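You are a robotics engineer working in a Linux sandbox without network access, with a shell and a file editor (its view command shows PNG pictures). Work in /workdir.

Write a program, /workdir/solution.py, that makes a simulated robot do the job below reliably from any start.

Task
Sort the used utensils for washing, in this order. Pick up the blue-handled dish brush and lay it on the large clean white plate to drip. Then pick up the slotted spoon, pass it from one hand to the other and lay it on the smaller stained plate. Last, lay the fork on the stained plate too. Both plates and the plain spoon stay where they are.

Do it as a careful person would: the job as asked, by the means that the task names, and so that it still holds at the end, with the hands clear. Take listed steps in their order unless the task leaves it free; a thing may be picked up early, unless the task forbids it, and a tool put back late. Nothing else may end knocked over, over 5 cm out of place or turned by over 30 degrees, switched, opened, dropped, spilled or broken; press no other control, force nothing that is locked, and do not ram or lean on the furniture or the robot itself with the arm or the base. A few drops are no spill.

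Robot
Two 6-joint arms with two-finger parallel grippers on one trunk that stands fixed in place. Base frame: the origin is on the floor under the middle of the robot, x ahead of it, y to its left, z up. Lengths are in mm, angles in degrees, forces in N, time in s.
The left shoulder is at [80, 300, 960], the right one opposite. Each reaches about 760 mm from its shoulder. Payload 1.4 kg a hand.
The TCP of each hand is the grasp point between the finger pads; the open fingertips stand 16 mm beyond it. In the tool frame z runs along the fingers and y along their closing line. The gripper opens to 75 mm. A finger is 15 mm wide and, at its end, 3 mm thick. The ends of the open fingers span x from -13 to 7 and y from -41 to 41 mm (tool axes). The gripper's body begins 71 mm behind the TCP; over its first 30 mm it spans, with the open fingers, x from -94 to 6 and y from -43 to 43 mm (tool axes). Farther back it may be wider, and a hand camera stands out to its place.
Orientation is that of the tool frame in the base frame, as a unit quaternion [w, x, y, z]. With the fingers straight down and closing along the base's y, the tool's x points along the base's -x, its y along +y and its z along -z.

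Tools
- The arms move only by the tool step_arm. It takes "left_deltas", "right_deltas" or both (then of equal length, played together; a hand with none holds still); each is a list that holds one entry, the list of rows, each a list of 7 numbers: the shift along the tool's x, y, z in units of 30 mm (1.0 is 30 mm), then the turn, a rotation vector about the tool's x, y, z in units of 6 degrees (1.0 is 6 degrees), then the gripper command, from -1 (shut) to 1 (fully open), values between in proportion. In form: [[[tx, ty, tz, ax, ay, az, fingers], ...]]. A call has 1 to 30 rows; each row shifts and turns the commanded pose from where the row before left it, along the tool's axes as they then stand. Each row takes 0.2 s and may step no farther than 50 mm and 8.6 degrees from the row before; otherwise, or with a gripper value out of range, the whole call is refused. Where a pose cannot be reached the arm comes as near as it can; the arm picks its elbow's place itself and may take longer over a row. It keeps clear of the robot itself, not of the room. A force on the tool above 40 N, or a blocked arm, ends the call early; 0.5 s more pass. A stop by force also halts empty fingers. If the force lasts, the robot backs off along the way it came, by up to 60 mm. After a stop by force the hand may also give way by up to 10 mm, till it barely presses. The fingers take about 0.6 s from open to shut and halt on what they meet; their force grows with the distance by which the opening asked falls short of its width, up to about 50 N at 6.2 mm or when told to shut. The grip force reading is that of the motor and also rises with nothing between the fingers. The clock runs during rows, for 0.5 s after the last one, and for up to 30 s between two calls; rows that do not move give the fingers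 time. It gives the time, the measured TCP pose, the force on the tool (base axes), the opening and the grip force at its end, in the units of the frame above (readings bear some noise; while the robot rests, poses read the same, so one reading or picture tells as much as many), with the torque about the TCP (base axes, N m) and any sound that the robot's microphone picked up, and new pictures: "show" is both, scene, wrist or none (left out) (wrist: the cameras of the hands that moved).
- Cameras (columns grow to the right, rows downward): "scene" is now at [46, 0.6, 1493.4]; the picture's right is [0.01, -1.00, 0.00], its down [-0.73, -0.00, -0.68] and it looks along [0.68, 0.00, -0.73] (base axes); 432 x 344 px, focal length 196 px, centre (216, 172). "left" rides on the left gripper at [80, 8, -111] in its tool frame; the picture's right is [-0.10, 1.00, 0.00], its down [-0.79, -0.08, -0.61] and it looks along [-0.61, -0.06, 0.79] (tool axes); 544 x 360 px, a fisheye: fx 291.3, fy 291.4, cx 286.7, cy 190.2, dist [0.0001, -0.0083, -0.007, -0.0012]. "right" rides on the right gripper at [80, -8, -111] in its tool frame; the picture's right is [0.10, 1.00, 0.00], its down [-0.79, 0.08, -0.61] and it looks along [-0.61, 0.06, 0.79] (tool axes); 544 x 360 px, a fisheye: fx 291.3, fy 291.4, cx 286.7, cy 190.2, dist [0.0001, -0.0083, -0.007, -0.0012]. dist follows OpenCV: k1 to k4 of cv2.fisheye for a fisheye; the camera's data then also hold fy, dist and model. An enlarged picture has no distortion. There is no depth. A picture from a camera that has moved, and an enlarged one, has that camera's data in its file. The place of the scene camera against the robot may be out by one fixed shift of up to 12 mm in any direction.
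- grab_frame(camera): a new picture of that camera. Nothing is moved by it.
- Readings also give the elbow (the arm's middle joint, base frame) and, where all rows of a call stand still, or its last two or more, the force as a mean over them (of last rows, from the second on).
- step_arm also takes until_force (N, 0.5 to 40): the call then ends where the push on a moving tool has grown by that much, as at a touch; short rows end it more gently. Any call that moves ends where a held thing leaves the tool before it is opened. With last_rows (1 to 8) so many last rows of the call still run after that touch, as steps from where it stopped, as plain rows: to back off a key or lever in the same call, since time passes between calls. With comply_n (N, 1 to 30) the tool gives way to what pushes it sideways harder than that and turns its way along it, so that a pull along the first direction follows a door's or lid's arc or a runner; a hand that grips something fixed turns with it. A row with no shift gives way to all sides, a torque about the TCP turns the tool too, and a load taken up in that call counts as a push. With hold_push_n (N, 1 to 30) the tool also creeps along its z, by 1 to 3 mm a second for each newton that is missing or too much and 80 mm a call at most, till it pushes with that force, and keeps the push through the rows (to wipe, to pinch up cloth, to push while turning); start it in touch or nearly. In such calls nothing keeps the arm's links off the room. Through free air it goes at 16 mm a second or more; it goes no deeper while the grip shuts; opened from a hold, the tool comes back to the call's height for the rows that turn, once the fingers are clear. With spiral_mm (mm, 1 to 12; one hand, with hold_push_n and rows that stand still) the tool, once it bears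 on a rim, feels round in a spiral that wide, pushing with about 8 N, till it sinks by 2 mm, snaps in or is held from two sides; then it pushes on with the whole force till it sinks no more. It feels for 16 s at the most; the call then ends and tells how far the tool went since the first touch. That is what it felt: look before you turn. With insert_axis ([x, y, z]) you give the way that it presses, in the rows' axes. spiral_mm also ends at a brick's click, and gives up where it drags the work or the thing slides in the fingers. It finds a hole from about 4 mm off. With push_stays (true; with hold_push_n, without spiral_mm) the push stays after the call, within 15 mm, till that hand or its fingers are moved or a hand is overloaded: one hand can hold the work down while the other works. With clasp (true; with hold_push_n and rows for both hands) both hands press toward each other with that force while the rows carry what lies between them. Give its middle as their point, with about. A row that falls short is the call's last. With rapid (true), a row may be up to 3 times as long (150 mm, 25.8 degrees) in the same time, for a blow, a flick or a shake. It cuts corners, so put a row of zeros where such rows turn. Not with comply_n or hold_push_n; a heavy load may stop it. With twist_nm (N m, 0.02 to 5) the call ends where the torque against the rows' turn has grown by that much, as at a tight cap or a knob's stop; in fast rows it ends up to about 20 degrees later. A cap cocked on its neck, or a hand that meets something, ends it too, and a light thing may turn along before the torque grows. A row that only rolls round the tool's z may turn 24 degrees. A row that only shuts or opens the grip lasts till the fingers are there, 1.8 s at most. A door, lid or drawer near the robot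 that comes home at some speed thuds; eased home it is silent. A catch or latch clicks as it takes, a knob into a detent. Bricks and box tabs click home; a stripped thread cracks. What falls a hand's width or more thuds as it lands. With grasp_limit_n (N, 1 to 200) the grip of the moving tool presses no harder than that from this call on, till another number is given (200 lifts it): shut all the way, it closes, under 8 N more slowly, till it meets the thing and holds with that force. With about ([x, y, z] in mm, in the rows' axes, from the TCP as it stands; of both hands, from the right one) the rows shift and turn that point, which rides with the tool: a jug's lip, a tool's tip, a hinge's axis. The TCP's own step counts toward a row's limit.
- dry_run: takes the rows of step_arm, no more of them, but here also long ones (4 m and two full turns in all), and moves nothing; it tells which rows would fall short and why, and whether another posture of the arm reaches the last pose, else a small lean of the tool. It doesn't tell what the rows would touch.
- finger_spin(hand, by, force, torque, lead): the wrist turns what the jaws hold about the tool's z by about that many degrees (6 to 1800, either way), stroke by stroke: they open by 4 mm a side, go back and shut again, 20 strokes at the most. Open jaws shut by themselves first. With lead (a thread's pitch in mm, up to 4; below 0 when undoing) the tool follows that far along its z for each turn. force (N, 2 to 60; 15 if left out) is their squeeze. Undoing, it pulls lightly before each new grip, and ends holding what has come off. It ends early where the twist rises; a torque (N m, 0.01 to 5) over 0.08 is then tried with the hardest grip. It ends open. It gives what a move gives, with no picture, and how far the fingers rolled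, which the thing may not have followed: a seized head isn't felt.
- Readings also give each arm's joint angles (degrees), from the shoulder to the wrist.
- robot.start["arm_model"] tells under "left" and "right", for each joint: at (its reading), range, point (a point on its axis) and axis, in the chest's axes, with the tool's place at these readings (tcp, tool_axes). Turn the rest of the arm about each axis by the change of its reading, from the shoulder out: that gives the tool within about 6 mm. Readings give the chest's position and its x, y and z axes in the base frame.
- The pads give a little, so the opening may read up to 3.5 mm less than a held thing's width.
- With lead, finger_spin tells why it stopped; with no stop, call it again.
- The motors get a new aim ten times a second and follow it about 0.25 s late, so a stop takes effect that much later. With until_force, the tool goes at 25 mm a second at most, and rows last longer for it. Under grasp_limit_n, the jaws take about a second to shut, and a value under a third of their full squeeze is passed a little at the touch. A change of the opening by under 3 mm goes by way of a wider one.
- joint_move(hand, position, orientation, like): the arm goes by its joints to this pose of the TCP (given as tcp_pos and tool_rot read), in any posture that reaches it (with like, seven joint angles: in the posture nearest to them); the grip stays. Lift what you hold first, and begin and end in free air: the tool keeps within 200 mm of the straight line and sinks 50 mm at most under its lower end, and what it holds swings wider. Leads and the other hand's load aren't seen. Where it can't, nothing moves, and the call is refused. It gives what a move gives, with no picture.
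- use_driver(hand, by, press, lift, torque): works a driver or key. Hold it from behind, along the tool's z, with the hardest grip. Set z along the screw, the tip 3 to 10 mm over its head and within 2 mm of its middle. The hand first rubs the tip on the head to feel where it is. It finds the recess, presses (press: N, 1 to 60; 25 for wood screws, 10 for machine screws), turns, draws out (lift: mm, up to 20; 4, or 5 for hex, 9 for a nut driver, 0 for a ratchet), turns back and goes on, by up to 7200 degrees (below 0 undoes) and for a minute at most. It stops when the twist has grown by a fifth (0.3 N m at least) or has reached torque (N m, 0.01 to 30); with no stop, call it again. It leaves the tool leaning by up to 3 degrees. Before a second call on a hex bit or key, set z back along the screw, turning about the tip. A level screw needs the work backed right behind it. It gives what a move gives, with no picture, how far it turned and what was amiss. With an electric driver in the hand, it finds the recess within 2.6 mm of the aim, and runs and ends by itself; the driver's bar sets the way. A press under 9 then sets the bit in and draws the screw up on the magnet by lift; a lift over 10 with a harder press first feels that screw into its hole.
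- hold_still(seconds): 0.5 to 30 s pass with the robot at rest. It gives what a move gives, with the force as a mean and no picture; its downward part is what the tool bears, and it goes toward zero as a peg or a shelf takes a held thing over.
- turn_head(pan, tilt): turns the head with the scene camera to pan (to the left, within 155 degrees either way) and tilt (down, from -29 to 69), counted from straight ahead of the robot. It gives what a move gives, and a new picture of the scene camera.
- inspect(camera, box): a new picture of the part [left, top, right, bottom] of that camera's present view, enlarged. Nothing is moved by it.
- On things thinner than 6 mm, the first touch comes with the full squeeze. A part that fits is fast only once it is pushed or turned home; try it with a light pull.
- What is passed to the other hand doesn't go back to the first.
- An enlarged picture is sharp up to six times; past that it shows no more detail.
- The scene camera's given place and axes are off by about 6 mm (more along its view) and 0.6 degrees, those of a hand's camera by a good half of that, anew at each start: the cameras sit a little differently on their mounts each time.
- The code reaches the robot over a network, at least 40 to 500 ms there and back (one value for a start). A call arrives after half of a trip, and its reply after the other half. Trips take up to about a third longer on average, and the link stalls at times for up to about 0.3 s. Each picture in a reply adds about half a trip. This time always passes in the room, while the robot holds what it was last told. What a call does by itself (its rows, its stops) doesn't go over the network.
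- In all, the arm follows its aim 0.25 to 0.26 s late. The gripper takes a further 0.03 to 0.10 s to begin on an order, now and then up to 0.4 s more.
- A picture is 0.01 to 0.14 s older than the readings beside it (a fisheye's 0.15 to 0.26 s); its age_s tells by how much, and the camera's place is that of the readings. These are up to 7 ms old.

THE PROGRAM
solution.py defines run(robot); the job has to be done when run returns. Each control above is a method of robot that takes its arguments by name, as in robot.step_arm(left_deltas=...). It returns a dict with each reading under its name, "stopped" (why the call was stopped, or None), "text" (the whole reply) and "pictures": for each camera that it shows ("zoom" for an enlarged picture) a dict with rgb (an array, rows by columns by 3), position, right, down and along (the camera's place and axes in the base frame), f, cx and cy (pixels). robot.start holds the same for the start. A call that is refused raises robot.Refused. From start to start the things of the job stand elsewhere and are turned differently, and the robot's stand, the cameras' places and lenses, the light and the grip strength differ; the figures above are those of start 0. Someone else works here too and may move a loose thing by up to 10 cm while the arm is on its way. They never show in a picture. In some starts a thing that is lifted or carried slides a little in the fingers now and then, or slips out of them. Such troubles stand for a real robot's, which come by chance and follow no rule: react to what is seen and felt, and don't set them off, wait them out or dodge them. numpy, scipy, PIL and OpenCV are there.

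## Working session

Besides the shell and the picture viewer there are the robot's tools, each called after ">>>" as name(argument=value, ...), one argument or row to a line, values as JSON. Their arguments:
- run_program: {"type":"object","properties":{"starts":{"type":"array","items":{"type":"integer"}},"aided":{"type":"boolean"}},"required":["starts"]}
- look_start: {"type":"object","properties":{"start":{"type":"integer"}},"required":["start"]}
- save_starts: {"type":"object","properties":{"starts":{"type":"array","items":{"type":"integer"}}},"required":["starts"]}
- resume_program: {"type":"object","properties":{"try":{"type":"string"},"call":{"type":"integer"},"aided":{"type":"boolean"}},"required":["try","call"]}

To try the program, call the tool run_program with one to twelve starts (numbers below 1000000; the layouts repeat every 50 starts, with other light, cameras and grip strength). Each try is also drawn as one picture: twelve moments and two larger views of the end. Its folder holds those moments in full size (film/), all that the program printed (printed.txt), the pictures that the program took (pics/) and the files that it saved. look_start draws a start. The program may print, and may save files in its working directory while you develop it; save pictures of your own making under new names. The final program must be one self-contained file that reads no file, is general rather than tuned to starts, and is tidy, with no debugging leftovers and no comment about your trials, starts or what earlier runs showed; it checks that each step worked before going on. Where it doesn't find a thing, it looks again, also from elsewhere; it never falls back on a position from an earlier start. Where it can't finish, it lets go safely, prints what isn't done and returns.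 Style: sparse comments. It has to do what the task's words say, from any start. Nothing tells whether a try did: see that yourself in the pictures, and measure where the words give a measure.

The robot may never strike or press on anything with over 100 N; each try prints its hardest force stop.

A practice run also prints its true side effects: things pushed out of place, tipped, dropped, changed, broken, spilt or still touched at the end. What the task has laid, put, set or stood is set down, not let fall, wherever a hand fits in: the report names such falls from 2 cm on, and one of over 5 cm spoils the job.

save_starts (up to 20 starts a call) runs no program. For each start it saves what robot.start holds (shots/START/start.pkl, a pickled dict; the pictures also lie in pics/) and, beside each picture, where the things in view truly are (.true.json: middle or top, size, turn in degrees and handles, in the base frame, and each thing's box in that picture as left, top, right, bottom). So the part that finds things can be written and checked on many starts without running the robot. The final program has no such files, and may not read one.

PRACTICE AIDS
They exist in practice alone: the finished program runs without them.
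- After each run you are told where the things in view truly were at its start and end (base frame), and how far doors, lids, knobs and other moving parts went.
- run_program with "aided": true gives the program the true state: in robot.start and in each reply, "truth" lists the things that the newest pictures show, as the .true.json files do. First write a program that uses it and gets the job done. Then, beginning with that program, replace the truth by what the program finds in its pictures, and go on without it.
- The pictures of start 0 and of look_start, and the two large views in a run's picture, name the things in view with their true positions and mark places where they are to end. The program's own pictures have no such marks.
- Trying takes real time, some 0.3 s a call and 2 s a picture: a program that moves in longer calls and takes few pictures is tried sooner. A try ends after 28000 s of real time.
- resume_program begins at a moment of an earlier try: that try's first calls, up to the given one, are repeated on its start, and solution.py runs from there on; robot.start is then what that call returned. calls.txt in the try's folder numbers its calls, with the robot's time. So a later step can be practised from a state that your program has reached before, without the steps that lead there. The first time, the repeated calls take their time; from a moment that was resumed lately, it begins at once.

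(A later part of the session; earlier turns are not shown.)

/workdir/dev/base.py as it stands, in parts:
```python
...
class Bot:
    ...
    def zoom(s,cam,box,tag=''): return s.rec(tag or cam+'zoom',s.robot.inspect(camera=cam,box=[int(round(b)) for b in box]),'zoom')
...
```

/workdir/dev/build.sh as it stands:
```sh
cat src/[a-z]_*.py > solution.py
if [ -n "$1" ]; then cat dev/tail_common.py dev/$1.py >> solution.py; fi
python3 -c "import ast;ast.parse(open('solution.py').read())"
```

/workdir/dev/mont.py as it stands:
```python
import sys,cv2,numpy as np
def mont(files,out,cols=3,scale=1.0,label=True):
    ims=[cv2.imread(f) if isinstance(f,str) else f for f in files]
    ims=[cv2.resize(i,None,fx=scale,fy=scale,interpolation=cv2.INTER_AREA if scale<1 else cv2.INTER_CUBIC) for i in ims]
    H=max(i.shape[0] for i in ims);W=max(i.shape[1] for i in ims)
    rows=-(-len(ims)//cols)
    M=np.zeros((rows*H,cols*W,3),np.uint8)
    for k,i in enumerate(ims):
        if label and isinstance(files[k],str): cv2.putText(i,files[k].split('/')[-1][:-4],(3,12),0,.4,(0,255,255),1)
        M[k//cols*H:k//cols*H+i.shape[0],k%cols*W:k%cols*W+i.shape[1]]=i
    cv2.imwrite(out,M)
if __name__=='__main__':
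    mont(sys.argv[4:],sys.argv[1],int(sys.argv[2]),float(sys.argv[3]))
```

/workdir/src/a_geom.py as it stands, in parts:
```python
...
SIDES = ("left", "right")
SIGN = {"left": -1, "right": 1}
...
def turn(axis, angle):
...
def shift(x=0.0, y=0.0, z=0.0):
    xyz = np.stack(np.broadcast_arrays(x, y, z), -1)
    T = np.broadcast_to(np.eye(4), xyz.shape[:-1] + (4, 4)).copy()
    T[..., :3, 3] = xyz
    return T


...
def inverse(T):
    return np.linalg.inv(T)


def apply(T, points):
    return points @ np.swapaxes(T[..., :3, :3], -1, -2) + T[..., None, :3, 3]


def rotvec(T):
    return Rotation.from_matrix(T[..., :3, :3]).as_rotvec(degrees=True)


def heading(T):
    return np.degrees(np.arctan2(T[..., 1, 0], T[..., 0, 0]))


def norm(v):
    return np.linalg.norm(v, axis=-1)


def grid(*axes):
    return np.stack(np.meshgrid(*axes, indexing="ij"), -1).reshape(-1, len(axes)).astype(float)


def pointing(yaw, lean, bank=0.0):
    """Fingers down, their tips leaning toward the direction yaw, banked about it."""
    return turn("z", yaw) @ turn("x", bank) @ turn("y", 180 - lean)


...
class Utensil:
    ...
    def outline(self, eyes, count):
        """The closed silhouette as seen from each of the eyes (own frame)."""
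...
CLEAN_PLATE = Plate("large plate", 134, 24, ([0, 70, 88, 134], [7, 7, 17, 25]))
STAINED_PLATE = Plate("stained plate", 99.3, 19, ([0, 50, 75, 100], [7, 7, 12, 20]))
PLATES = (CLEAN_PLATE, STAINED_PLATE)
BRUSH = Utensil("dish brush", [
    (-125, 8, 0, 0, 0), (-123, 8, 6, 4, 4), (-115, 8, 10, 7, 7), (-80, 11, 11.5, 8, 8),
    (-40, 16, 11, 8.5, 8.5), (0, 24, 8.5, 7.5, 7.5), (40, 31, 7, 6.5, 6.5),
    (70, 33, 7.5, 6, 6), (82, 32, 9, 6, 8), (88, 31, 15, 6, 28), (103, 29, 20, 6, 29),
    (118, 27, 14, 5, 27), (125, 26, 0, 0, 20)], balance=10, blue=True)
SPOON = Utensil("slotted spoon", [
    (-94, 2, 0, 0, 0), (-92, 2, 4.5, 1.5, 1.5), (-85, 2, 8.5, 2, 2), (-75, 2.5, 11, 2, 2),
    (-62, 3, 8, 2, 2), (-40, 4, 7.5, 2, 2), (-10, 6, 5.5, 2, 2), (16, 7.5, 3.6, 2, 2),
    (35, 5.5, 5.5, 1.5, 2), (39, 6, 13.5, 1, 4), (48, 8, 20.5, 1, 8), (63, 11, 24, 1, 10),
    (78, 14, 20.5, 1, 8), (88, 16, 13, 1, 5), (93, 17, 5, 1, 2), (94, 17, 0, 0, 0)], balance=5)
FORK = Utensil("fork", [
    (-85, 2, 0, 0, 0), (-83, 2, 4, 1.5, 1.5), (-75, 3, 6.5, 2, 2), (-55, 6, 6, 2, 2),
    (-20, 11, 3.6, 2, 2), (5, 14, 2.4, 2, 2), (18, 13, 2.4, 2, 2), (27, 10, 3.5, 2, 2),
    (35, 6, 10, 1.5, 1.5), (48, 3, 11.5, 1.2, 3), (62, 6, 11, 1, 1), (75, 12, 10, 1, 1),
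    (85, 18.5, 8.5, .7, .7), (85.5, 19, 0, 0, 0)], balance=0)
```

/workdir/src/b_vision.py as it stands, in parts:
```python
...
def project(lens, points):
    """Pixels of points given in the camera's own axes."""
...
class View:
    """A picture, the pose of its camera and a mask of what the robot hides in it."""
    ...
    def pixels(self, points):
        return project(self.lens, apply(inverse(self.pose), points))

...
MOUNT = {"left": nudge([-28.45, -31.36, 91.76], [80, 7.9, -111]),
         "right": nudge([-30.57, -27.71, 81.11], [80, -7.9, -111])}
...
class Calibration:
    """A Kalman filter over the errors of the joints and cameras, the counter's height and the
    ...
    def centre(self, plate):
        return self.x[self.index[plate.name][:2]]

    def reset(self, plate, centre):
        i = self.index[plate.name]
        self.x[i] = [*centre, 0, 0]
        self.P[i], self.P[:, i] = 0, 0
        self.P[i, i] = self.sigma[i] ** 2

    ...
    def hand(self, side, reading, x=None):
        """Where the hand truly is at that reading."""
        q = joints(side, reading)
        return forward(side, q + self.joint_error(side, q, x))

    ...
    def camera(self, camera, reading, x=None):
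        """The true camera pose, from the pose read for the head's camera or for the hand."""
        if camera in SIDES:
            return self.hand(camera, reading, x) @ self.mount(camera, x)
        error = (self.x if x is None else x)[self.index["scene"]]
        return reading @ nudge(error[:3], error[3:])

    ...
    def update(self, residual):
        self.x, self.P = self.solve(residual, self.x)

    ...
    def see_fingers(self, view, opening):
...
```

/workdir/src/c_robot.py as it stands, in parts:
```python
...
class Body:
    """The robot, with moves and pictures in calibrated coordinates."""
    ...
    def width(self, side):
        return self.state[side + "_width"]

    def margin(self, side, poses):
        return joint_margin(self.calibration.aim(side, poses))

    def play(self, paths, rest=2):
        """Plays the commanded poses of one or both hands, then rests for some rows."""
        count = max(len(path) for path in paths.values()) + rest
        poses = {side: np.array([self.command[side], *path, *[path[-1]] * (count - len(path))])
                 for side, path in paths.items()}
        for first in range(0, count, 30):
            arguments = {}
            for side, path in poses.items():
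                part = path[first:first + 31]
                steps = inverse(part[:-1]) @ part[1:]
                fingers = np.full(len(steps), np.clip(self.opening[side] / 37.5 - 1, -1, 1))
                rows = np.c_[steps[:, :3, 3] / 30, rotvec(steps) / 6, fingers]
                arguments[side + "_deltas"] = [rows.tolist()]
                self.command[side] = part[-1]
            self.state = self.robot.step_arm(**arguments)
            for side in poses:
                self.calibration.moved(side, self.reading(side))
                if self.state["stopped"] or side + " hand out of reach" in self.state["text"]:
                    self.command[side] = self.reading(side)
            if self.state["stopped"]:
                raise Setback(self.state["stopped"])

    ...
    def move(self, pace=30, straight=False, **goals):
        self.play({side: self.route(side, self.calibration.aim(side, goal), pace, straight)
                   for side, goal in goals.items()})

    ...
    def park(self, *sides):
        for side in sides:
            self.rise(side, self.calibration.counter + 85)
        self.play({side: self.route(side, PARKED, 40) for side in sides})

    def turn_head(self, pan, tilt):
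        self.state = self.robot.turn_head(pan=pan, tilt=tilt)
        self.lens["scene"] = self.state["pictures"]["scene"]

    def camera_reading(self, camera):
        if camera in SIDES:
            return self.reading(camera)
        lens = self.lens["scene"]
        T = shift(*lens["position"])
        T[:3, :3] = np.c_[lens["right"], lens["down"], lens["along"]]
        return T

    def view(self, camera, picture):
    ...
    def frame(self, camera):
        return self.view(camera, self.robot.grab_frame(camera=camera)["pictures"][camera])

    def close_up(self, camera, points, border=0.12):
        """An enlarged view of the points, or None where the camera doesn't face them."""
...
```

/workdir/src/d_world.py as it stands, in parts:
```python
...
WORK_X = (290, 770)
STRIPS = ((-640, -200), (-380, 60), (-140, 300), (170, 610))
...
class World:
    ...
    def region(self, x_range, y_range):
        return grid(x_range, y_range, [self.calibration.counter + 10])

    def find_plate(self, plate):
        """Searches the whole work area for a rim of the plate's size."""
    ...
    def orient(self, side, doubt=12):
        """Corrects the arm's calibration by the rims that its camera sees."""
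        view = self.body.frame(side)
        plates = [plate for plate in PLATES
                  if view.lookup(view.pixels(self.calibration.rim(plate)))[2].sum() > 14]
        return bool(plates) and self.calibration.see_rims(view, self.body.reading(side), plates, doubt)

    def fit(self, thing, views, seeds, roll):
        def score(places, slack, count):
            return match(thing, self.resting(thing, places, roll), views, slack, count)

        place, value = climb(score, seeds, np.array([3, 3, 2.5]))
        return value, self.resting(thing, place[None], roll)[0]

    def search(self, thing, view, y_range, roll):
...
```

```bash
cd /workdir; cat > dev/tail_common.py <<'EOF'


# ======== development harness ========
import pickle, time, hashlib, traceback
np.set_printoptions(precision=1, suppress=True, linewidth=170)
def _strip(r):
    r = dict(r)
    r['pictures'] = {k: {**p, 'rgb': hashlib.md5(np.ascontiguousarray(p['rgb']).tobytes()).hexdigest()} for k, p in (r.get('pictures') or {}).items()}
    return r
LOG = []
def log(*a):
    LOG.append(' '.join(('%.2f' % x) if isinstance(x, (float, np.floating)) else str(x) for x in a))
class Recorder:
    def __init__(self, robot):
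        self._r = robot; self.start = robot.start; self.Refused = robot.Refused; self.calls = []
        self.truth = {t['name']: t for t in robot.start.get('truth') or []}
    def __getattr__(self, name):
        def call(**k):
            r = getattr(self._r, name)(**k)
            self.calls.append((name, k, _strip(r)))
            self.truth.update({t['name']: t for t in r.get('truth') or []})
            for l in r['text'].split('\n'):
                if any(w in l for w in ('out of reach', 'stopped', 'sound', 'heard', 'clear of', 'short')): log('   !', len(self.calls), l[:230])
            return r
        return call
    def dump(self):
        if not hasattr(self._r, 'replay'):
            pickle.dump((_strip(self.start), self.calls), open('rec.pkl', 'wb'))
            open('log.txt', 'w').write('\n'.join(LOG) + '\n')
def run(robot):
    rec = Recorder(robot)
    try: main(rec)
    except Exception: print(traceback.format_exc()[-900:])
    finally: rec.dump()
EOF
cat > dev/replay.py <<'EOF'
import pickle,glob,hashlib,cv2,numpy as np,os,json,importlib.util,sys
class End(BaseException): pass
def load(d):
    start,calls=pickle.load(open(d+'/rec.pkl','rb'))
    files={}
    for f in glob.glob(d+'/pics/*.png'):
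        im=np.ascontiguousarray(cv2.imread(f)[...,::-1]);files[hashlib.md5(im.tobytes()).hexdigest()]=(f,im)
    for r in [start]+[c[2] for c in calls]:
        for p in r['pictures'].values():
            p['file'],p['rgb']=files[p['rgb']]
    return start,calls
class Replay:
    replay=True
    class Refused(Exception): pass
    def __init__(s,d,stop=None): s.start,s.calls=load(d);s.n=0;s.stop=stop or len(s.calls)
    def __getattr__(s,name):
        def call(**k):
            if s.n>=s.stop: raise End('end')
            c=s.calls[s.n]
            if c[0]!=name: raise End('diverged at %d: %s vs %s'%(s.n+1,name,c[0]))
            s.n+=1;return c[2]
        return call
def module(path=None,tail=None):
    src=open(path).read() if path else ''.join(open(f).read() for f in sorted(glob.glob('/workdir/src/[a-z]_*.py')))+open('/workdir/dev/tail_common.py').read()+(open('/workdir/dev/%s.py'%tail).read() if tail else '')
    import types;m=types.ModuleType('sol');sys.modules['sol']=m
    open('/tmp/sol_dev.py','w').write(src)
    exec(compile(src,'/tmp/sol_dev.py','exec'),m.__dict__);return m
def truth0(n):
    T={}
    for c in ('scene','left','right'):
        f='/workdir/shots/%d/pics/000_%s.true.json'%(n%50,c)
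        if os.path.exists(f): T.update({t['name']:t for t in json.load(open(f))['things']})
    return T
def draw(S,view,thing,pose,col=(0,0,255),im=None,n=60):
    im=np.ascontiguousarray(view.rgb[...,::-1]).astype(np.uint8) if im is None else im
    eye=(np.linalg.inv(pose)@view.pose)[:3,3]
    uv=view.pixels(S.apply(pose,thing.outline(eye[None],n)[0]))
    for u,v in uv:
        if 0<=u<im.shape[1]-1 and 0<=v<im.shape[0]-1: im[int(round(v)),int(round(u))]=col
    return im
EOF
cat > dev/t_survey.py <<'EOF'
def main(robot):
    b=Body(robot);w=World(b);c=b.calibration
    b.park('left','right');b.turn_head(0,50)
    for p in PLATES: w.find_plate(p)
    robot.strips=[b.close_up('scene',w.region(WORK_X,s),0) for s in STRIPS]
    T=robot.truth;robot.near={};robot.w=w;robot.hover={}
    things=(('dish brush',BRUSH),('slotted spoon',SPOON),('fork',FORK))
    for n,th in things:
        t=T[n];robot.near[n]=b.close_up('scene',apply(shift(*t['centre'][:2],868)@turn('z',t['yaw']),th.hull),.25)
    for k,(yaw,lean,back,z) in enumerate(((0,20,30,135),(45,25,50,110),(-40,20,20,110),(80,35,-40,130))):
        goals={}
        for side,plate in (('left',STAINED_PLATE),('right',CLEAN_PLATE)):
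            yy=yaw*SIGN[side];cen=c.centre(plate)
            o=grid(np.arange(-200,101,10),np.arange(-150,151,10),np.arange(0,36,5))
            G=shift(cen[0]+o[:,0],cen[1]+o[:,1],c.counter+z)@pointing(yy,o[:,2])
            uv=project(b.lens[side],apply(inverse(G@MOUNT[side]),np.array([[*cen,c.counter+20]])))[:,0]
            cost=norm(uv-[286,105])+abs(o[:,2]-lean)+1e3*(b.margin(side,G)<4)+1e3*(G[:,1,3]*SIGN[side]>-130)
            goals[side]=G[cost.argmin()]
        b.move(**goals)
        for side in SIDES:
            if k==0:
                v=b.close_up(side,apply(b.hand(side),grid([-14,8],[-48,48],[-12,16])));v.hidden[:]=0
                log(side,'fingers',c.see_fingers(v,b.width(side)),c.x[c.index[side,'mount']])
            h0=b.hand(side);ok=w.orient(side,45 if k==0 else 15)
            log(k,side,ok,goals[side][:3,3],'jump',(b.hand(side)-h0)[:3,3],rotvec(b.hand(side)@inverse(h0)),'counter %.1f'%c.counter)
    log('plates',c.centre(CLEAN_PLATE)-T['dinner plate']['centre'][:2],c.centre(STAINED_PLATE)-T['used plate']['centre'][:2],c.x[c.index['large plate']][2:],c.x[c.index['stained plate']][2:])
    b.park('left','right')
    for n,th in things:
        side='left' if th is FORK else 'right';t=T[n]
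        P=shift(*t['centre'][:2],c.counter)@turn('z',t['yaw'])
        o=grid([0,180],np.arange(0,45,5),np.arange(-20,21,5),[-40,0,20])
        G=shift(z=70)@P@shift(o[:,3])@pointing(o[:,0],o[:,1],o[:,2])
        cost=abs(o[:,1]-(40 if th is SPOON else 10))*.3+abs(o[:,2])+abs(o[:,3])*.1+100*np.maximum(0,4-b.margin(side,G))
        g=G[cost.argmin()];b.move(**{side:g});h0=b.hand(side);ok=w.orient(side,15)
        log(n,o[cost.argmin()],cost.min(),ok,(b.hand(side)-h0)[:3,3])
        pts=apply(P,th.hull)
        robot.hover[n]=(b.frame(side),b.close_up(side,pts,.1),b.close_up('scene',pts,.25),c.counter)
        b.park(side) if th is not BRUSH else None
EOF
sh dev/build.sh t_survey
```

```text
(no output)
```

>>> run_program(
  starts=[0,1,2,3,4,5,6,7],
  aided=true,
)

```text
start 0: the program ran to its end; ended at 79 s after 47 calls; force stops 0; side effects: none; picture: runs/008_start0/film.png
truly, at the start (base frame, mm): dish brush middle [533.0, -226.0, 888.0], turned 11.0 degrees; dinner plate middle [525.0, -449.0, 880.0], turned -10.0 degrees; slotted spoon middle [553.0, -51.0, 878.0], turned 151.0 degrees; used plate middle [518.0, 196.0, 878.0], turned -2.0 degrees; fork middle [562.0, 431.0, 878.0], turned 78.0 degrees; top bench drawer unit drawer middle [568.0, 200.0, 744.0], slid to 0.0 (shut 0.0, open 475.0)
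truly, at the end (base frame, mm): dish brush middle [533.0, -226.0, 888.0], turned 11.0 degrees; dinner plate middle [525.0, -449.0, 880.0], turned -10.0 degrees; slotted spoon middle [553.0, -51.0, 878.0], turned 151.0 degrees; used plate middle [518.0, 196.0, 878.0], turned -2.0 degrees; fork middle [562.0, 431.0, 878.0], turned 78.0 degrees
truly, parts that move: top bench drawer unit drawer slides from 0 (shut) to 475 (open) mm: 0 at the start, 0 to 0 on the way, 0 at the end; second bench drawer unit drawer slides from 0 (shut) to 475 (open) mm: 0 at the start, 0 to 0 on the way, 0 at the end; red stop button slides from 0 (shut) to 4 (open) mm: -0 at the start, -0 to -0 on the way, -0 at the end; green wash button slides from 0 (shut) to 4 (open) mm: -0 at the start, -0 to -0 on the way, -0 at the end; main switch turns from 0 (shut) to 90 (open) degrees: 0 at the start, 0 to 0 on the way, 0 at the end; belt switch turns from 0 (shut) to 50 (open) degrees: 0 at the start, 0 to 0 on the way, 0 at the end

start 1: the program ran to its end; ended at 57 s after 48 calls; force stops 0; side effects: none; picture: runs/008_start1/film.png
truly, at the start (base frame, mm): dish brush middle [616.0, -130.0, 888.0], turned 0.0 degrees; dinner plate middle [555.0, -356.0, 880.0], turned -17.0 degrees; slotted spoon middle [636.0, -40.0, 878.0], turned 0.0 degrees; used plate middle [487.0, 211.0, 878.0], turned 79.0 degrees; fork middle [523.0, 461.0, 878.0], turned 134.0 degrees; top bench drawer unit drawer middle [568.0, 200.0, 744.0], slid to 0.0 (shut 0.0, open 475.0)
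truly, at the end (base frame, mm): dish brush middle [616.0, -130.0, 888.0], turned 0.0 degrees; dinner plate middle [555.0, -356.0, 880.0], turned -17.0 degrees; slotted spoon middle [636.0, -40.0, 878.0], turned 0.0 degrees; used plate middle [487.0, 211.0, 878.0], turned 79.0 degrees; fork middle [467.0, 428.0, 878.0], turned 144.0 degrees
truly, parts that move: top bench drawer unit drawer slides from 0 (shut) to 475 (open) mm: 0 at the start, 0 to 0 on the way, 0 at the end; second bench drawer unit drawer slides from 0 (shut) to 475 (open) mm: 0 at the start, 0 to 0 on the way, 0 at the end; red stop button slides from 0 (shut) to 4 (open) mm: -0 at the start, -0 to -0 on the way, -0 at the end; main switch turns from 0 (shut) to 90 (open) degrees: 0 at the start, 0 to 0 on the way, 0 at the end; belt switch turns from 0 (shut) to 50 (open) degrees: 0 at the start, 0 to 0 on the way, 0 at the end; green wash button slides from 0 (shut) to 4 (open) mm: -0 at the start, -0 to -0 on the way, -0 at the end

start 2: the program ran to its end; ended at 63 s after 48 calls; force stops 0; side effects: none; picture: runs/008_start2/film.png
truly, at the start (base frame, mm): dish brush middle [626.0, -130.0, 888.0], turned 0.0 degrees; dinner plate middle [563.0, -374.0, 880.0], turned -48.0 degrees; slotted spoon middle [574.0, 27.0, 878.0], turned 167.0 degrees; used plate middle [540.0, 199.0, 878.0], turned 83.0 degrees; fork middle [507.0, 354.0, 878.0], turned -179.0 degrees; top bench drawer unit drawer middle [568.0, 200.0, 744.0], slid to 0.0 (shut 0.0, open 475.0)
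truly, at the end (base frame, mm): dish brush middle [626.0, -130.0, 888.0], turned 0.0 degrees; dinner plate middle [563.0, -374.0, 880.0], turned -48.0 degrees; slotted spoon middle [574.0, 27.0, 878.0], turned 167.0 degrees; used plate middle [540.0, 199.0, 878.0], turned 83.0 degrees; fork middle [507.0, 354.0, 878.0], turned -179.0 degrees
truly, parts that move: top bench drawer unit drawer slides from 0 (shut) to 475 (open) mm: 0 at the start, 0 to 0 on the way, 0 at the end; second bench drawer unit drawer slides from 0 (shut) to 475 (open) mm: 0 at the start, 0 to 0 on the way, 0 at the end; red stop button slides from 0 (shut) to 4 (open) mm: -0 at the start, -0 to -0 on the way, -0 at the end; green wash button slides from 0 (shut) to 4 (open) mm: -0 at the start, -0 to -0 on the way, -0 at the end; belt switch turns from 0 (shut) to 50 (open) degrees: 0 at the start, 0 to 0 on the way, 0 at the end; main switch turns from 0 (shut) to 90 (open) degrees: 0 at the start, 0 to 0 on the way, 0 at the end

start 3: the program ran to its end; ended at 62 s after 49 calls; force stops 0; side effects: none; picture: runs/008_start3/film.png
truly, at the start (base frame, mm): dish brush middle [616.0, -160.0, 888.0], turned 4.0 degrees; dinner plate middle [508.0, -385.0, 880.0], turned 96.0 degrees; slotted spoon middle [648.0, -38.0, 878.0], turned -4.0 degrees; used plate middle [631.0, 148.0, 878.0], turned -81.0 degrees; fork middle [505.0, 319.0, 878.0], turned -14.0 degrees; top bench drawer unit drawer middle [668.0, 200.0, 744.0], slid to 0.0 (shut 0.0, open 475.0); left bench cupboard door middle [469.0, -233.0, 491.0], turned to 0.0 degrees (shut 0.0, open 108.0)
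truly, at the end (base frame, mm): dish brush middle [616.0, -160.0, 888.0], turned 4.0 degrees; dinner plate middle [508.0, -385.0, 880.0], turned 96.0 degrees; slotted spoon middle [648.0, -38.0, 878.0], turned -4.0 degrees; used plate middle [631.0, 148.0, 878.0], turned -81.0 degrees; fork middle [505.0, 319.0, 878.0], turned -14.0 degrees
truly, parts that move: top bench drawer unit drawer slides from 0 (shut) to 475 (open) mm: 0 at the start, 0 to 0 on the way, 0 at the end; left bench cupboard door turns from 0 (shut) to 108 (open) degrees: 0 at the start, 0 to 0 on the way, 0 at the end; second bench drawer unit drawer slides from 0 (shut) to 475 (open) mm: 0 at the start, 0 to 0 on the way, 0 at the end; red stop button slides from 0 (shut) to 4 (open) mm: -0 at the start, -0 to -0 on the way, -0 at the end

start 4: the program ran to its end; ended at 80 s after 49 calls; force stops 0; side effects: none; picture: runs/008_start4/film.png
truly, at the start (base frame, mm): dish brush middle [449.0, -180.0, 887.0], turned 0.0 degrees; dinner plate middle [497.0, -442.0, 880.0], turned -15.0 degrees; slotted spoon middle [449.0, -73.0, 878.0], turned -29.0 degrees; used plate middle [489.0, 142.0, 878.0], turned -15.0 degrees; fork middle [522.0, 323.0, 878.0], turned -21.0 degrees; top bench drawer unit drawer middle [618.0, 150.0, 744.0], slid to 0.0 (shut 0.0, open 475.0); left bench cupboard door middle [419.0, -283.0, 491.0], turned to 0.0 degrees (shut 0.0, open 108.0); second bench drawer unit drawer middle [618.0, 150.0, 609.0], slid to 0.0 (shut 0.0, open 475.0)
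truly, at the end (base frame, mm): dish brush middle [449.0, -180.0, 887.0], turned 0.0 degrees; dinner plate middle [497.0, -442.0, 880.0], turned -15.0 degrees; slotted spoon middle [449.0, -73.0, 878.0], turned -29.0 degrees; used plate middle [489.0, 142.0, 878.0], turned -15.0 degrees; fork middle [522.0, 323.0, 878.0], turned -21.0 degrees
truly, parts that move: top bench drawer unit drawer slides from 0 (shut) to 475 (open) mm: 0 at the start, 0 to 0 on the way, 0 at the end; left bench cupboard door turns from 0 (shut) to 108 (open) degrees: 0 at the start, 0 to 0 on the way, 0 at the end; second bench drawer unit drawer slides from 0 (shut) to 475 (open) mm: 0 at the start, 0 to 0 on the way, 0 at the end; belt switch turns from 0 (shut) to 50 (open) degrees: 0 at the start, 0 to 0 on the way, 0 at the end; green wash button slides from 0 (shut) to 4 (open) mm: -0 at the start, -0 to -0 on the way, -0 at the end

start 5: the program ran to its end; ended at 62 s after 48 calls; force stops 0; side effects: none; picture: runs/008_start5/film.png
truly, at the start (base frame, mm): dish brush middle [623.0, -130.0, 888.0], turned 0.0 degrees; dinner plate middle [540.0, -392.0, 880.0], turned -31.0 degrees; slotted spoon middle [643.0, -40.0, 878.0], turned 0.0 degrees; used plate middle [551.0, 153.0, 878.0], turned 165.0 degrees; fork middle [549.0, 472.0, 878.0], turned -36.0 degrees; top bench drawer unit drawer middle [568.0, 200.0, 744.0], slid to 0.0 (shut 0.0, open 475.0)
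truly, at the end (base frame, mm): dish brush middle [623.0, -130.0, 888.0], turned 0.0 degrees; dinner plate middle [540.0, -392.0, 880.0], turned -31.0 degrees; slotted spoon middle [643.0, -40.0, 878.0], turned 0.0 degrees; used plate middle [551.0, 153.0, 878.0], turned 165.0 degrees; fork middle [549.0, 472.0, 878.0], turned -36.0 degrees
truly, parts that move: top bench drawer unit drawer slides from 0 (shut) to 475 (open) mm: 0 at the start, 0 to 0 on the way, 0 at the end; second bench drawer unit drawer slides from 0 (shut) to 475 (open) mm: 0 at the start, 0 to 0 on the way, 0 at the end; red stop button slides from 0 (shut) to 4 (open) mm: -0 at the start, -0 to -0 on the way, -0 at the end; green wash button slides from 0 (shut) to 4 (open) mm: -0 at the start, -0 to -0 on the way, -0 at the end; belt switch turns from 0 (shut) to 50 (open) degrees: 0 at the start, 0 to 0 on the way, 0 at the end; main switch turns from 0 (shut) to 90 (open) degrees: 0 at the start, 0 to 0 on the way, 0 at the end

start 6: the program ran to its end; ended at 81 s after 48 calls; force stops 0; side effects: none; picture: runs/008_start6/film.png
truly, at the start (base frame, mm): dish brush middle [632.0, -130.0, 888.0], turned 0.0 degrees; dinner plate middle [519.0, -359.0, 880.0], turned -152.0 degrees; slotted spoon middle [652.0, -40.0, 878.0], turned 0.0 degrees; used plate middle [543.0, 171.0, 878.0], turned -63.0 degrees; fork middle [512.0, 411.0, 878.0], turned 131.0 degrees; top bench drawer unit drawer middle [568.0, 200.0, 744.0], slid to 0.0 (shut 0.0, open 475.0)
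truly, at the end (base frame, mm): dish brush middle [632.0, -130.0, 888.0], turned 0.0 degrees; dinner plate middle [519.0, -359.0, 880.0], turned -152.0 degrees; slotted spoon middle [652.0, -40.0, 878.0], turned 0.0 degrees; used plate middle [543.0, 171.0, 878.0], turned -63.0 degrees; fork middle [512.0, 411.0, 878.0], turned 131.0 degrees
truly, parts that move: top bench drawer unit drawer slides from 0 (shut) to 475 (open) mm: 0 at the start, 0 to 0 on the way, 0 at the end; second bench drawer unit drawer slides from 0 (shut) to 475 (open) mm: 0 at the start, 0 to 0 on the way, 0 at the end; red stop button slides from 0 (shut) to 4 (open) mm: -0 at the start, -0 to -0 on the way, -0 at the end; green wash button slides from 0 (shut) to 4 (open) mm: -0 at the start, -0 to -0 on the way, -0 at the end; belt switch turns from 0 (shut) to 50 (open) degrees: 0 at the start, 0 to 0 on the way, 0 at the end; main switch turns from 0 (shut) to 90 (open) degrees: 0 at the start, 0 to 0 on the way, 0 at the end

start 7: the program ran to its end; ended at 71 s after 46 calls; force stops 0; side effects: none; picture: runs/008_start7/film.png
truly, at the start (base frame, mm): dish brush middle [484.0, -131.0, 888.0], turned -176.0 degrees; dinner plate middle [500.0, -379.0, 880.0], turned 13.0 degrees; slotted spoon middle [483.0, -58.0, 878.0], turned 1.0 degrees; used plate middle [523.0, 118.0, 878.0], turned -10.0 degrees; fork middle [409.0, 454.0, 878.0], turned 94.0 degrees; top bench drawer unit drawer middle [568.0, 200.0, 744.0], slid to 0.0 (shut 0.0, open 475.0)
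truly, at the end (base frame, mm): dish brush middle [484.0, -131.0, 888.0], turned -176.0 degrees; dinner plate middle [500.0, -379.0, 880.0], turned 13.0 degrees; slotted spoon middle [483.0, -58.0, 878.0], turned 1.0 degrees; used plate middle [523.0, 118.0, 878.0], turned -10.0 degrees; fork middle [409.0, 454.0, 878.0], turned 94.0 degrees
truly, parts that move: top bench drawer unit drawer slides from 0 (shut) to 475 (open) mm: 0 at the start, 0 to 0 on the way, 0 at the end; second bench drawer unit drawer slides from 0 (shut) to 475 (open) mm: 0 at the start, 0 to 0 on the way, 0 at the end; red stop button slides from 0 (shut) to 4 (open) mm: -0 at the start, -0 to -0 on the way, -0 at the end; green wash button slides from 0 (shut) to 4 (open) mm: -0 at the start, -0 to -0 on the way, -0 at the end; belt switch turns from 0 (shut) to 50 (open) degrees: 0 at the start, 0 to 0 on the way, 0 at the end
```

```bash
cd /workdir; cat > dev/m1.py <<'EOF'
import sys,time;sys.path.insert(0,'dev')
from replay import *
from mont import mont
S=module(tail='t_survey')
data={}
for n in range(8):
    R=Replay('runs/008_start%d'%n);rec=S.Recorder(R)
    try: S.main(rec)
    except End as e: print(e)
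    c=rec.w.calibration
    print(n,[l for l in S.LOG if l.startswith('plates')][-1],'counter %.1f'%c.counter,''.join('T' if 'True' in l else 'F' for l in S.LOG if 'True' in l or 'False' in l));S.LOG.clear()
    data[n]=dict(strips=rec.strips,near=rec.near,hover=rec.hover,cal=c,truth=rec.truth,scene=rec.w.body.camera_reading('scene'))
    for v in rec.strips+list(rec.near.values()): v.pose=c.camera('scene',data[n]['scene']);v.lens={k:x for k,x in v.lens.items() if k!='rgb'}
    pickle.dump(data[n],open('/tmp/d%d.pkl'%n,'wb'));data.clear()
EOF
time python3 dev/m1.py
```

```text
Traceback (most recent call last):
  File "/workdir/dev/m1.py", line 7, in <module>
    R=Replay('runs/008_start%d'%n);rec=S.Recorder(R)
  File "/workdir/dev/replay.py", line 15, in __init__
    def __init__(s,d,stop=None): s.start,s.calls=load(d);s.n=0;s.stop=stop or len(s.calls)
                                                 ~~~~^^^
  File "/workdir/dev/replay.py", line 4, in load
    start,calls=pickle.load(open(d+'/rec.pkl','rb'))
                            ~~~~^^^^^^^^^^^^^^^^^^^
FileNotFoundError: [Errno 2] No such file or directory: 'runs/008_start0/rec.pkl'

real	0m0.357s
user	0m0.496s
sys	0m0.037s
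```

```bash
cd /workdir; ls -la runs/008_start0 runs/006_start0 . ; cat runs/008_start0/printed.txt; tail -50 runs/008_start0/solution.py | head -20; grep -n "pkl" runs/006_start0/solution.py
```

```text
.:
total 72
drwxr-xr-x  8 agent agent  4096 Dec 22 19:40 .
drwxr-xr-x 22 root  root   4096 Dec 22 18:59 ..
drwxr-xr-x  2 agent agent  4096 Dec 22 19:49 dev
drwxr-xr-x  2 agent agent  4096 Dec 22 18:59 pics
drwxr-xr-x 19 agent agent  4096 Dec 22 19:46 runs
drwxr-xr-x 42 agent agent  4096 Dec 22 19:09 shots
-rw-r--r--  1 agent agent 37177 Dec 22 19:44 solution.py
drwxr-xr-x  2 agent agent  4096 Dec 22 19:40 src
drwxr-xr-x  3 agent agent  4096 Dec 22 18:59 start0

runs/006_start0:
total 20760
drwxr-xr-x  4 agent agent     4096 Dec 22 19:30 .
drwxr-xr-x 19 agent agent     4096 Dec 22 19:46 ..
-rw-r--r--  1 agent agent     2121 Jan  1  1970 calls.txt
drwxr-xr-x  2 agent agent     4096 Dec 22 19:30 film
-rw-r--r--  1 agent agent  1362424 Jan  1  1970 film.png
-rw-r--r--  1 agent agent 19856534 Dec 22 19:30 log.pkl
drwxr-xr-x  2 agent agent     4096 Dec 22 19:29 pics
-rw-r--r--  1 agent agent     6495 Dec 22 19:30 printed.txt
-rw-r--r--  1 agent agent     7293 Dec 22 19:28 solution.py

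runs/008_start0:
total 1352
drwxr-xr-x  4 agent agent    4096 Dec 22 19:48 .
drwxr-xr-x 19 agent agent    4096 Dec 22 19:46 ..
-rw-r--r--  1 agent agent     886 Jan  1  1970 calls.txt
drwxr-xr-x  2 agent agent    4096 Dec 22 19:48 film
-rw-r--r--  1 agent agent 1322185 Jan  1  1970 film.png
drwxr-xr-x  2 agent agent    4096 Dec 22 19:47 pics
-rw-r--r--  1 agent agent       0 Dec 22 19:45 printed.txt
-rw-r--r--  1 agent agent   37177 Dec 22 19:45 solution.py
                if any(w in l for w in ('out of reach', 'stopped', 'sound', 'heard', 'clear of', 'short')): log('   !', len(self.calls), l[:230])
            return r
        return call
    def dump(self):
        if not hasattr(self._r, 'replay'):
            pickle.dump((_strip(self.start), self.calls), open('rec.pkl', 'wb'))
            open('log.txt', 'w').write('\n'.join(LOG) + '\n')
def run(robot):
    rec = Recorder(robot)
    try: main(rec)
    except Exception: print(traceback.format_exc()[-900:])
    finally: rec.dump()
def main(robot):
    b=Body(robot);w=World(b);c=b.calibration
    b.park('left','right');b.turn_head(0,50)
    for p in PLATES: w.find_plate(p)
    robot.strips=[b.close_up('scene',w.region(WORK_X,s),0) for s in STRIPS]
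    T=robot.truth;robot.near={};robot.w=w;robot.hover={}
    things=(('dish brush',BRUSH),('slotted spoon',SPOON),('fork',FORK))
    for n,th in things:
93:    def save(s): pickle.dump(s.log,open('log.pkl','wb'))
```

```bash
cd /workdir; sed -i "s/if not hasattr(self._r, 'replay'):/if type(self._r).__name__ != 'Replay':/" dev/tail_common.py
cat >> dev/replay.py <<'EOF'
def picview(S,f,camera='scene'):
    p=json.load(open(f[:-4]+'.json'));p['rgb']=cv2.imread(f)[...,::-1]
    T=np.eye(4);T[:3,3]=p['position'];T[:3,:3]=np.c_[p['right'],p['down'],p['along']]
    return S.View(camera,p,T)
EOF
ls runs/008_start0/pics | grep png | tr '\n' ' '; cd runs/008_start0/pics; python3 ../../../dev/mont.py /workdir/dev/v.png 4 0.75 007_zoom.png 008_zoom.png 009_zoom.png 010_zoom.png 011_zoom.png 012_zoom.png 013_zoom.png 003_zoom.png
```

```text
000_left.png 000_right.png 000_scene.png 002_scene.png 003_zoom.png 004_zoom.png 005_zoom.png 006_zoom.png 007_zoom.png 008_zoom.png 009_zoom.png 011_zoom.png 012_zoom.png 013_zoom.png 014_zoom.png 017_zoom.png 018_left.png 019_zoom.png 020_right.png 023_left.png 024_right.png 027_left.png 028_right.png 031_left.png 032_right.png 037_right.png 038_right.png 039_zoom.png 040_zoom.png 043_right.png 044_right.png 045_zoom.png 046_zoom.png 052_left.png 053_left.png 054_zoom.png 055_zoom.png [ WARN:0@0.025] global loadsave.cpp:275 findDecoder imread_('010_zoom.png'): can't open/read file: check file path/integrity
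Traceback (most recent call last):
  File "/workdir/runs/008_start0/pics/../../../dev/mont.py", line 13, in <module>
    mont(sys.argv[4:],sys.argv[1],int(sys.argv[2]),float(sys.argv[3]))
    ~~~~^^^^^^^^^^^^^^^^^^^^^^^^^^^^^^^^^^^^^^^^^^^^^^^^^^^^^^^^^^^^^^
  File "/workdir/runs/008_start0/pics/../../../dev/mont.py", line 4, in mont
    ims=[cv2.resize(i,None,fx=scale,fy=scale,interpolation=cv2.INTER_AREA if scale<1 else cv2.INTER_CUBIC) for i in ims]
         ~~~~~~~~~~^^^^^^^^^^^^^^^^^^^^^^^^^^^^^^^^^^^^^^^^^^^^^^^^^^^^^^^^^^^^^^^^^^^^^^^^^^^^^^^^^^^^^^^
cv2.error: OpenCV(4.12.0) /io/opencv/modules/imgproc/src/resize.cpp:4208: error: (-215:Assertion failed) !ssize.empty() in function 'resize'
```

View /workdir/dev/v.png

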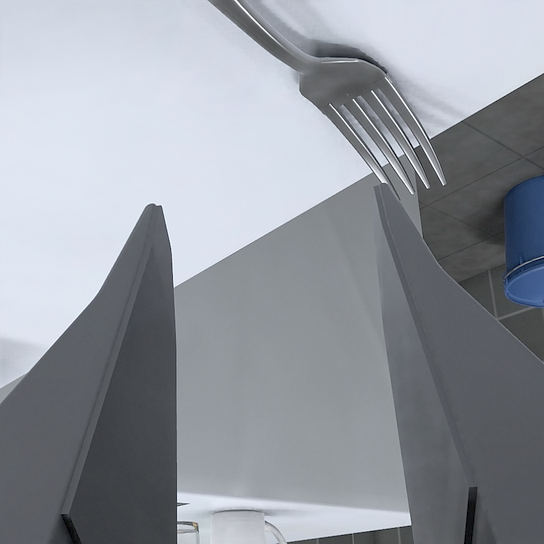

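```bash
cd /workdir/runs/008_start0/pics; python3 ../../../dev/mont.py /workdir/dev/v.png 4 0.75 007_zoom.png 008_zoom.png 009_zoom.png 011_zoom.png 012_zoom.png 013_zoom.png 014_zoom.png 046_zoom.png; python3 ../../../dev/mont.py /workdir/dev/v1.png 3 0.7 038_right.png 044_right.png 053_left.png  039_zoom.png 045_zoom.png 054_zoom.png
```

```text
(no output)
```

View /workdir/dev/v.png

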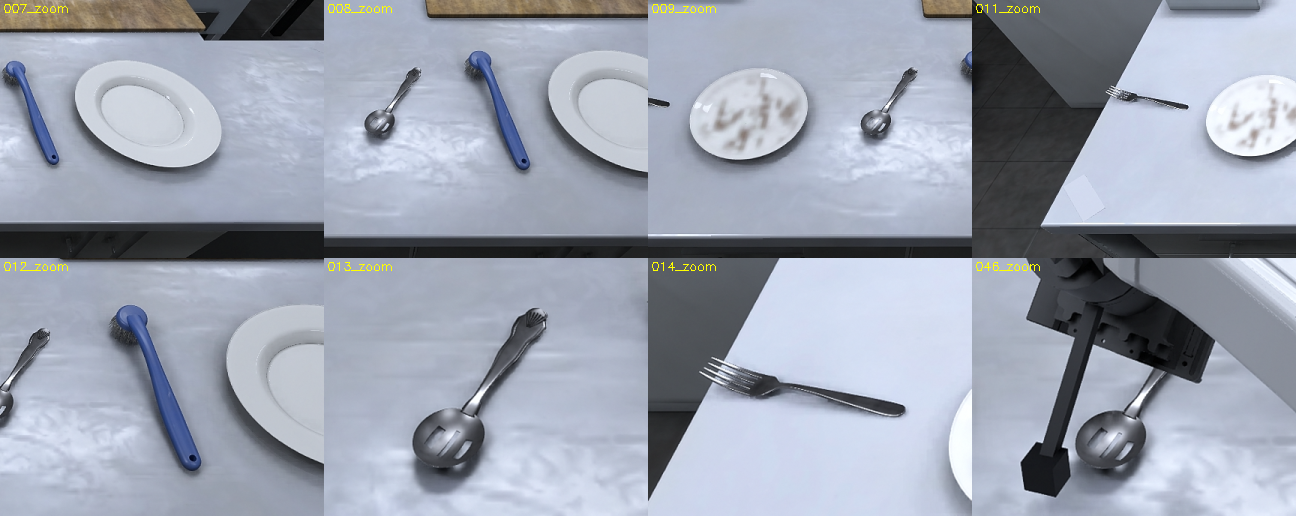

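View /workdir/dev/v1.png

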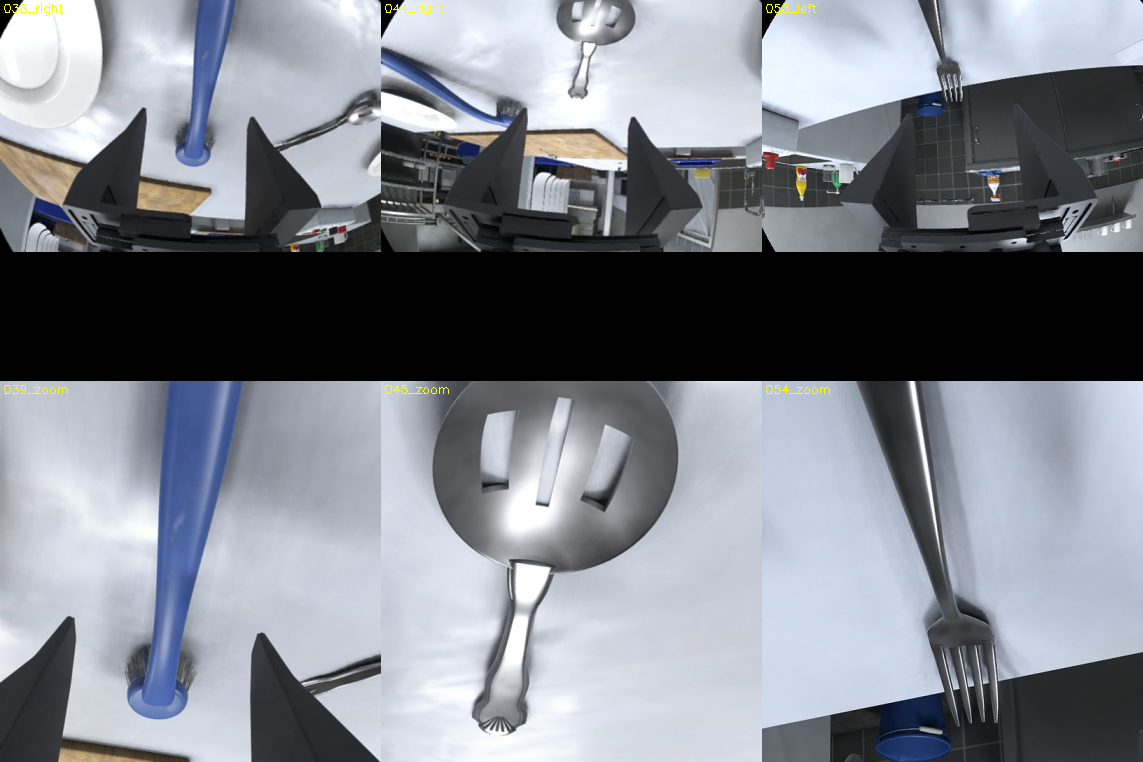

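```bash
cd /workdir; cat > dev/m1.py <<'EOF'
import sys,time;sys.path.insert(0,'dev')
from replay import *
from mont import mont
S=module()
class B: calibration=None
ims=[]
for n in map(int,sys.argv[1:]):
    d='runs/008_start%d'%n;T=truth0(n)
    calls=[l.split()[-1] for l in open(d+'/calls.txt')]
    k0=calls.index('turn_head');k1=calls.index('step_arm',k0);Z=sorted(glob.glob(d+'/pics/*zoom.png'))[:k1-k0-1]
    b=B();c=b.calibration=S.Calibration();w=S.World(b)
    c.reset(S.CLEAN_PLATE,T['dinner plate']['centre'][:2]);c.reset(S.STAINED_PLATE,T['used plate']['centre'][:2])
    strips=[picview(S,f) for f in Z[-7:-3]];near=[picview(S,f) for f in Z[-3:]]
    for (name,th),nv in zip((('dish brush',S.BRUSH),('slotted spoon',S.SPOON),('fork',S.FORK)),near):
        t=T.get(name);out=[];t0=time.time();best=(0,None)
        for v,s in zip(strips,S.STRIPS):
            val,P=w.search(th,v,s,0)
            if P is None: out.append('   -    ');continue
            ok=t and np.hypot(*(P[:2,3]-t['centre'][:2]))<20 and abs((S.heading(P)-t['yaw']+180)%360-180)<15
            out.append('%.2f%s   '%(val,'*' if ok else ' '))
            if val>best[0]: best=(val,P)
        t1=time.time();P=best[1]
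        seeds=np.r_[P[:2,3],S.heading(P)]+S.grid(np.arange(-9,10,3),np.arange(-9,10,3),[-6,-3,0,3,6,177,180,183])
        val,P=w.fit(th,[nv],seeds,0)
        print(n,name.ljust(14),*out,'near %.2f'%val,(P[:2,3]-t['centre'][:2],round((S.heading(P)-t['yaw']+180)%360-180,1)) if t else '','t %.1f %.1f'%(t1-t0,time.time()-t1))
        ims.append(draw(S,nv,th,P))
mont(ims[:6],'dev/v.png',3,1)
EOF
time python3 dev/m1.py 0 1 2 3 4 5 6 7
```

```text
0 dish brush     0.82*    0.81*       -        -     near 0.74 (array([2.8, 4.1]), np.float64(-0.5)) t 1.5 0.4
0 slotted spoon  0.54     0.68*    0.67*    0.52     near 0.54 (array([5.7, 6.9]), np.float64(-0.9)) t 6.7 0.4
0 fork           0.53     0.57     0.67     0.82*    near 0.73 (array([2.3, 5.2]), np.float64(-0.0)) t 5.7 0.4
1 dish brush        -     0.79*    0.79*       -     near 0.71 (array([-6. , -1.7]), np.float64(-0.1)) t 1.3 0.3
1 slotted spoon  0.56     0.76*    0.76*    0.50     near 0.71 (array([-4.1, -0. ]), np.float64(-0.4)) t 6.0 0.4
1 fork           0.55     0.63     0.61     0.76*    near 0.70 (array([-8.2, -3.9]), np.float64(-0.7)) t 5.2 0.3
2 dish brush        -     0.75*    0.75*       -     near 0.70 (array([14. , -9.2]), np.float64(-0.4)) t 1.2 0.3
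2 slotted spoon  0.50     0.64     0.66     0.50     near 0.62 (array([23.8, -6.7]), np.float64(-0.6)) t 5.6 0.3
2 fork           0.54     0.60     0.60     0.78*    near 0.70 (array([18.6, -1.5]), np.float64(-0.7)) t 5.1 0.3
3 dish brush        -     0.73*    0.39        -     near 0.67 (array([  2.2, -10.9]), np.float64(-0.7)) t 1.0 0.3
3 slotted spoon  0.63     0.76*    0.74*    0.48     near 0.69 (array([ 6.8, -8.4]), np.float64(-0.3)) t 6.2 0.4
3 fork           0.66     0.62     0.64     0.74*    near 0.69 (array([-1.3, -9.5]), np.float64(1.0)) t 6.9 0.4
4 dish brush     0.49     0.76*       -        -     near 0.73 (array([ 3. , -5.8]), np.float64(-0.5)) t 1.2 0.4
4 slotted spoon  0.62     0.75*    0.73*    0.48     near 0.73 (array([10.5, -5.8]), np.float64(1.2)) t 6.9 0.3
4 fork           0.66     0.63     0.67     0.73*    near 0.64 (array([ 5.8, -4. ]), np.float64(1.1)) t 5.3 0.3
5 dish brush        -     0.77*    0.78*       -     near 0.69 (array([-2.2, -3.6]), np.float64(-0.1)) t 1.1 0.3
5 slotted spoon  0.55     0.75*    0.73*    0.49     near 0.70 (array([ 3.5, -2.2]), np.float64(-0.7)) t 5.1 0.3
5 fork           0.53     0.60     0.57     0.66*    near 0.65 (array([ 0.1, -4.5]), np.float64(-0.3)) t 4.5 0.4
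6 dish brush        -     0.78*    0.79*       -     near 0.68 (array([-7.6,  2.6]), np.float64(0.1)) t 1.5 0.4
6 slotted spoon  0.54     0.75*    0.76*    0.50     near 0.70 (array([-3.2,  4.3]), np.float64(-0.5)) t 5.7 0.3
6 fork           0.56     0.54     0.59     0.75*    near 0.72 (array([-11.2,  -0.3]), np.float64(-0.7)) t 5.2 0.3
7 dish brush        -     0.83     0.81        -     near 0.76 (array([21.5,  3.6]), np.float64(0.5)) t 1.2 0.3
7 slotted spoon  0.64     0.76*    0.74*    0.50     near 0.72 (array([19.9,  4.4]), np.float64(-0.2)) t 6.1 0.3
7 fork           0.63     0.63     0.61     0.78*    near 0.73 (array([4.2, 4. ]), np.float64(1.1)) t 5.6 0.4
real	1m51.173s
user	1m47.171s
sys	0m3.442s
```

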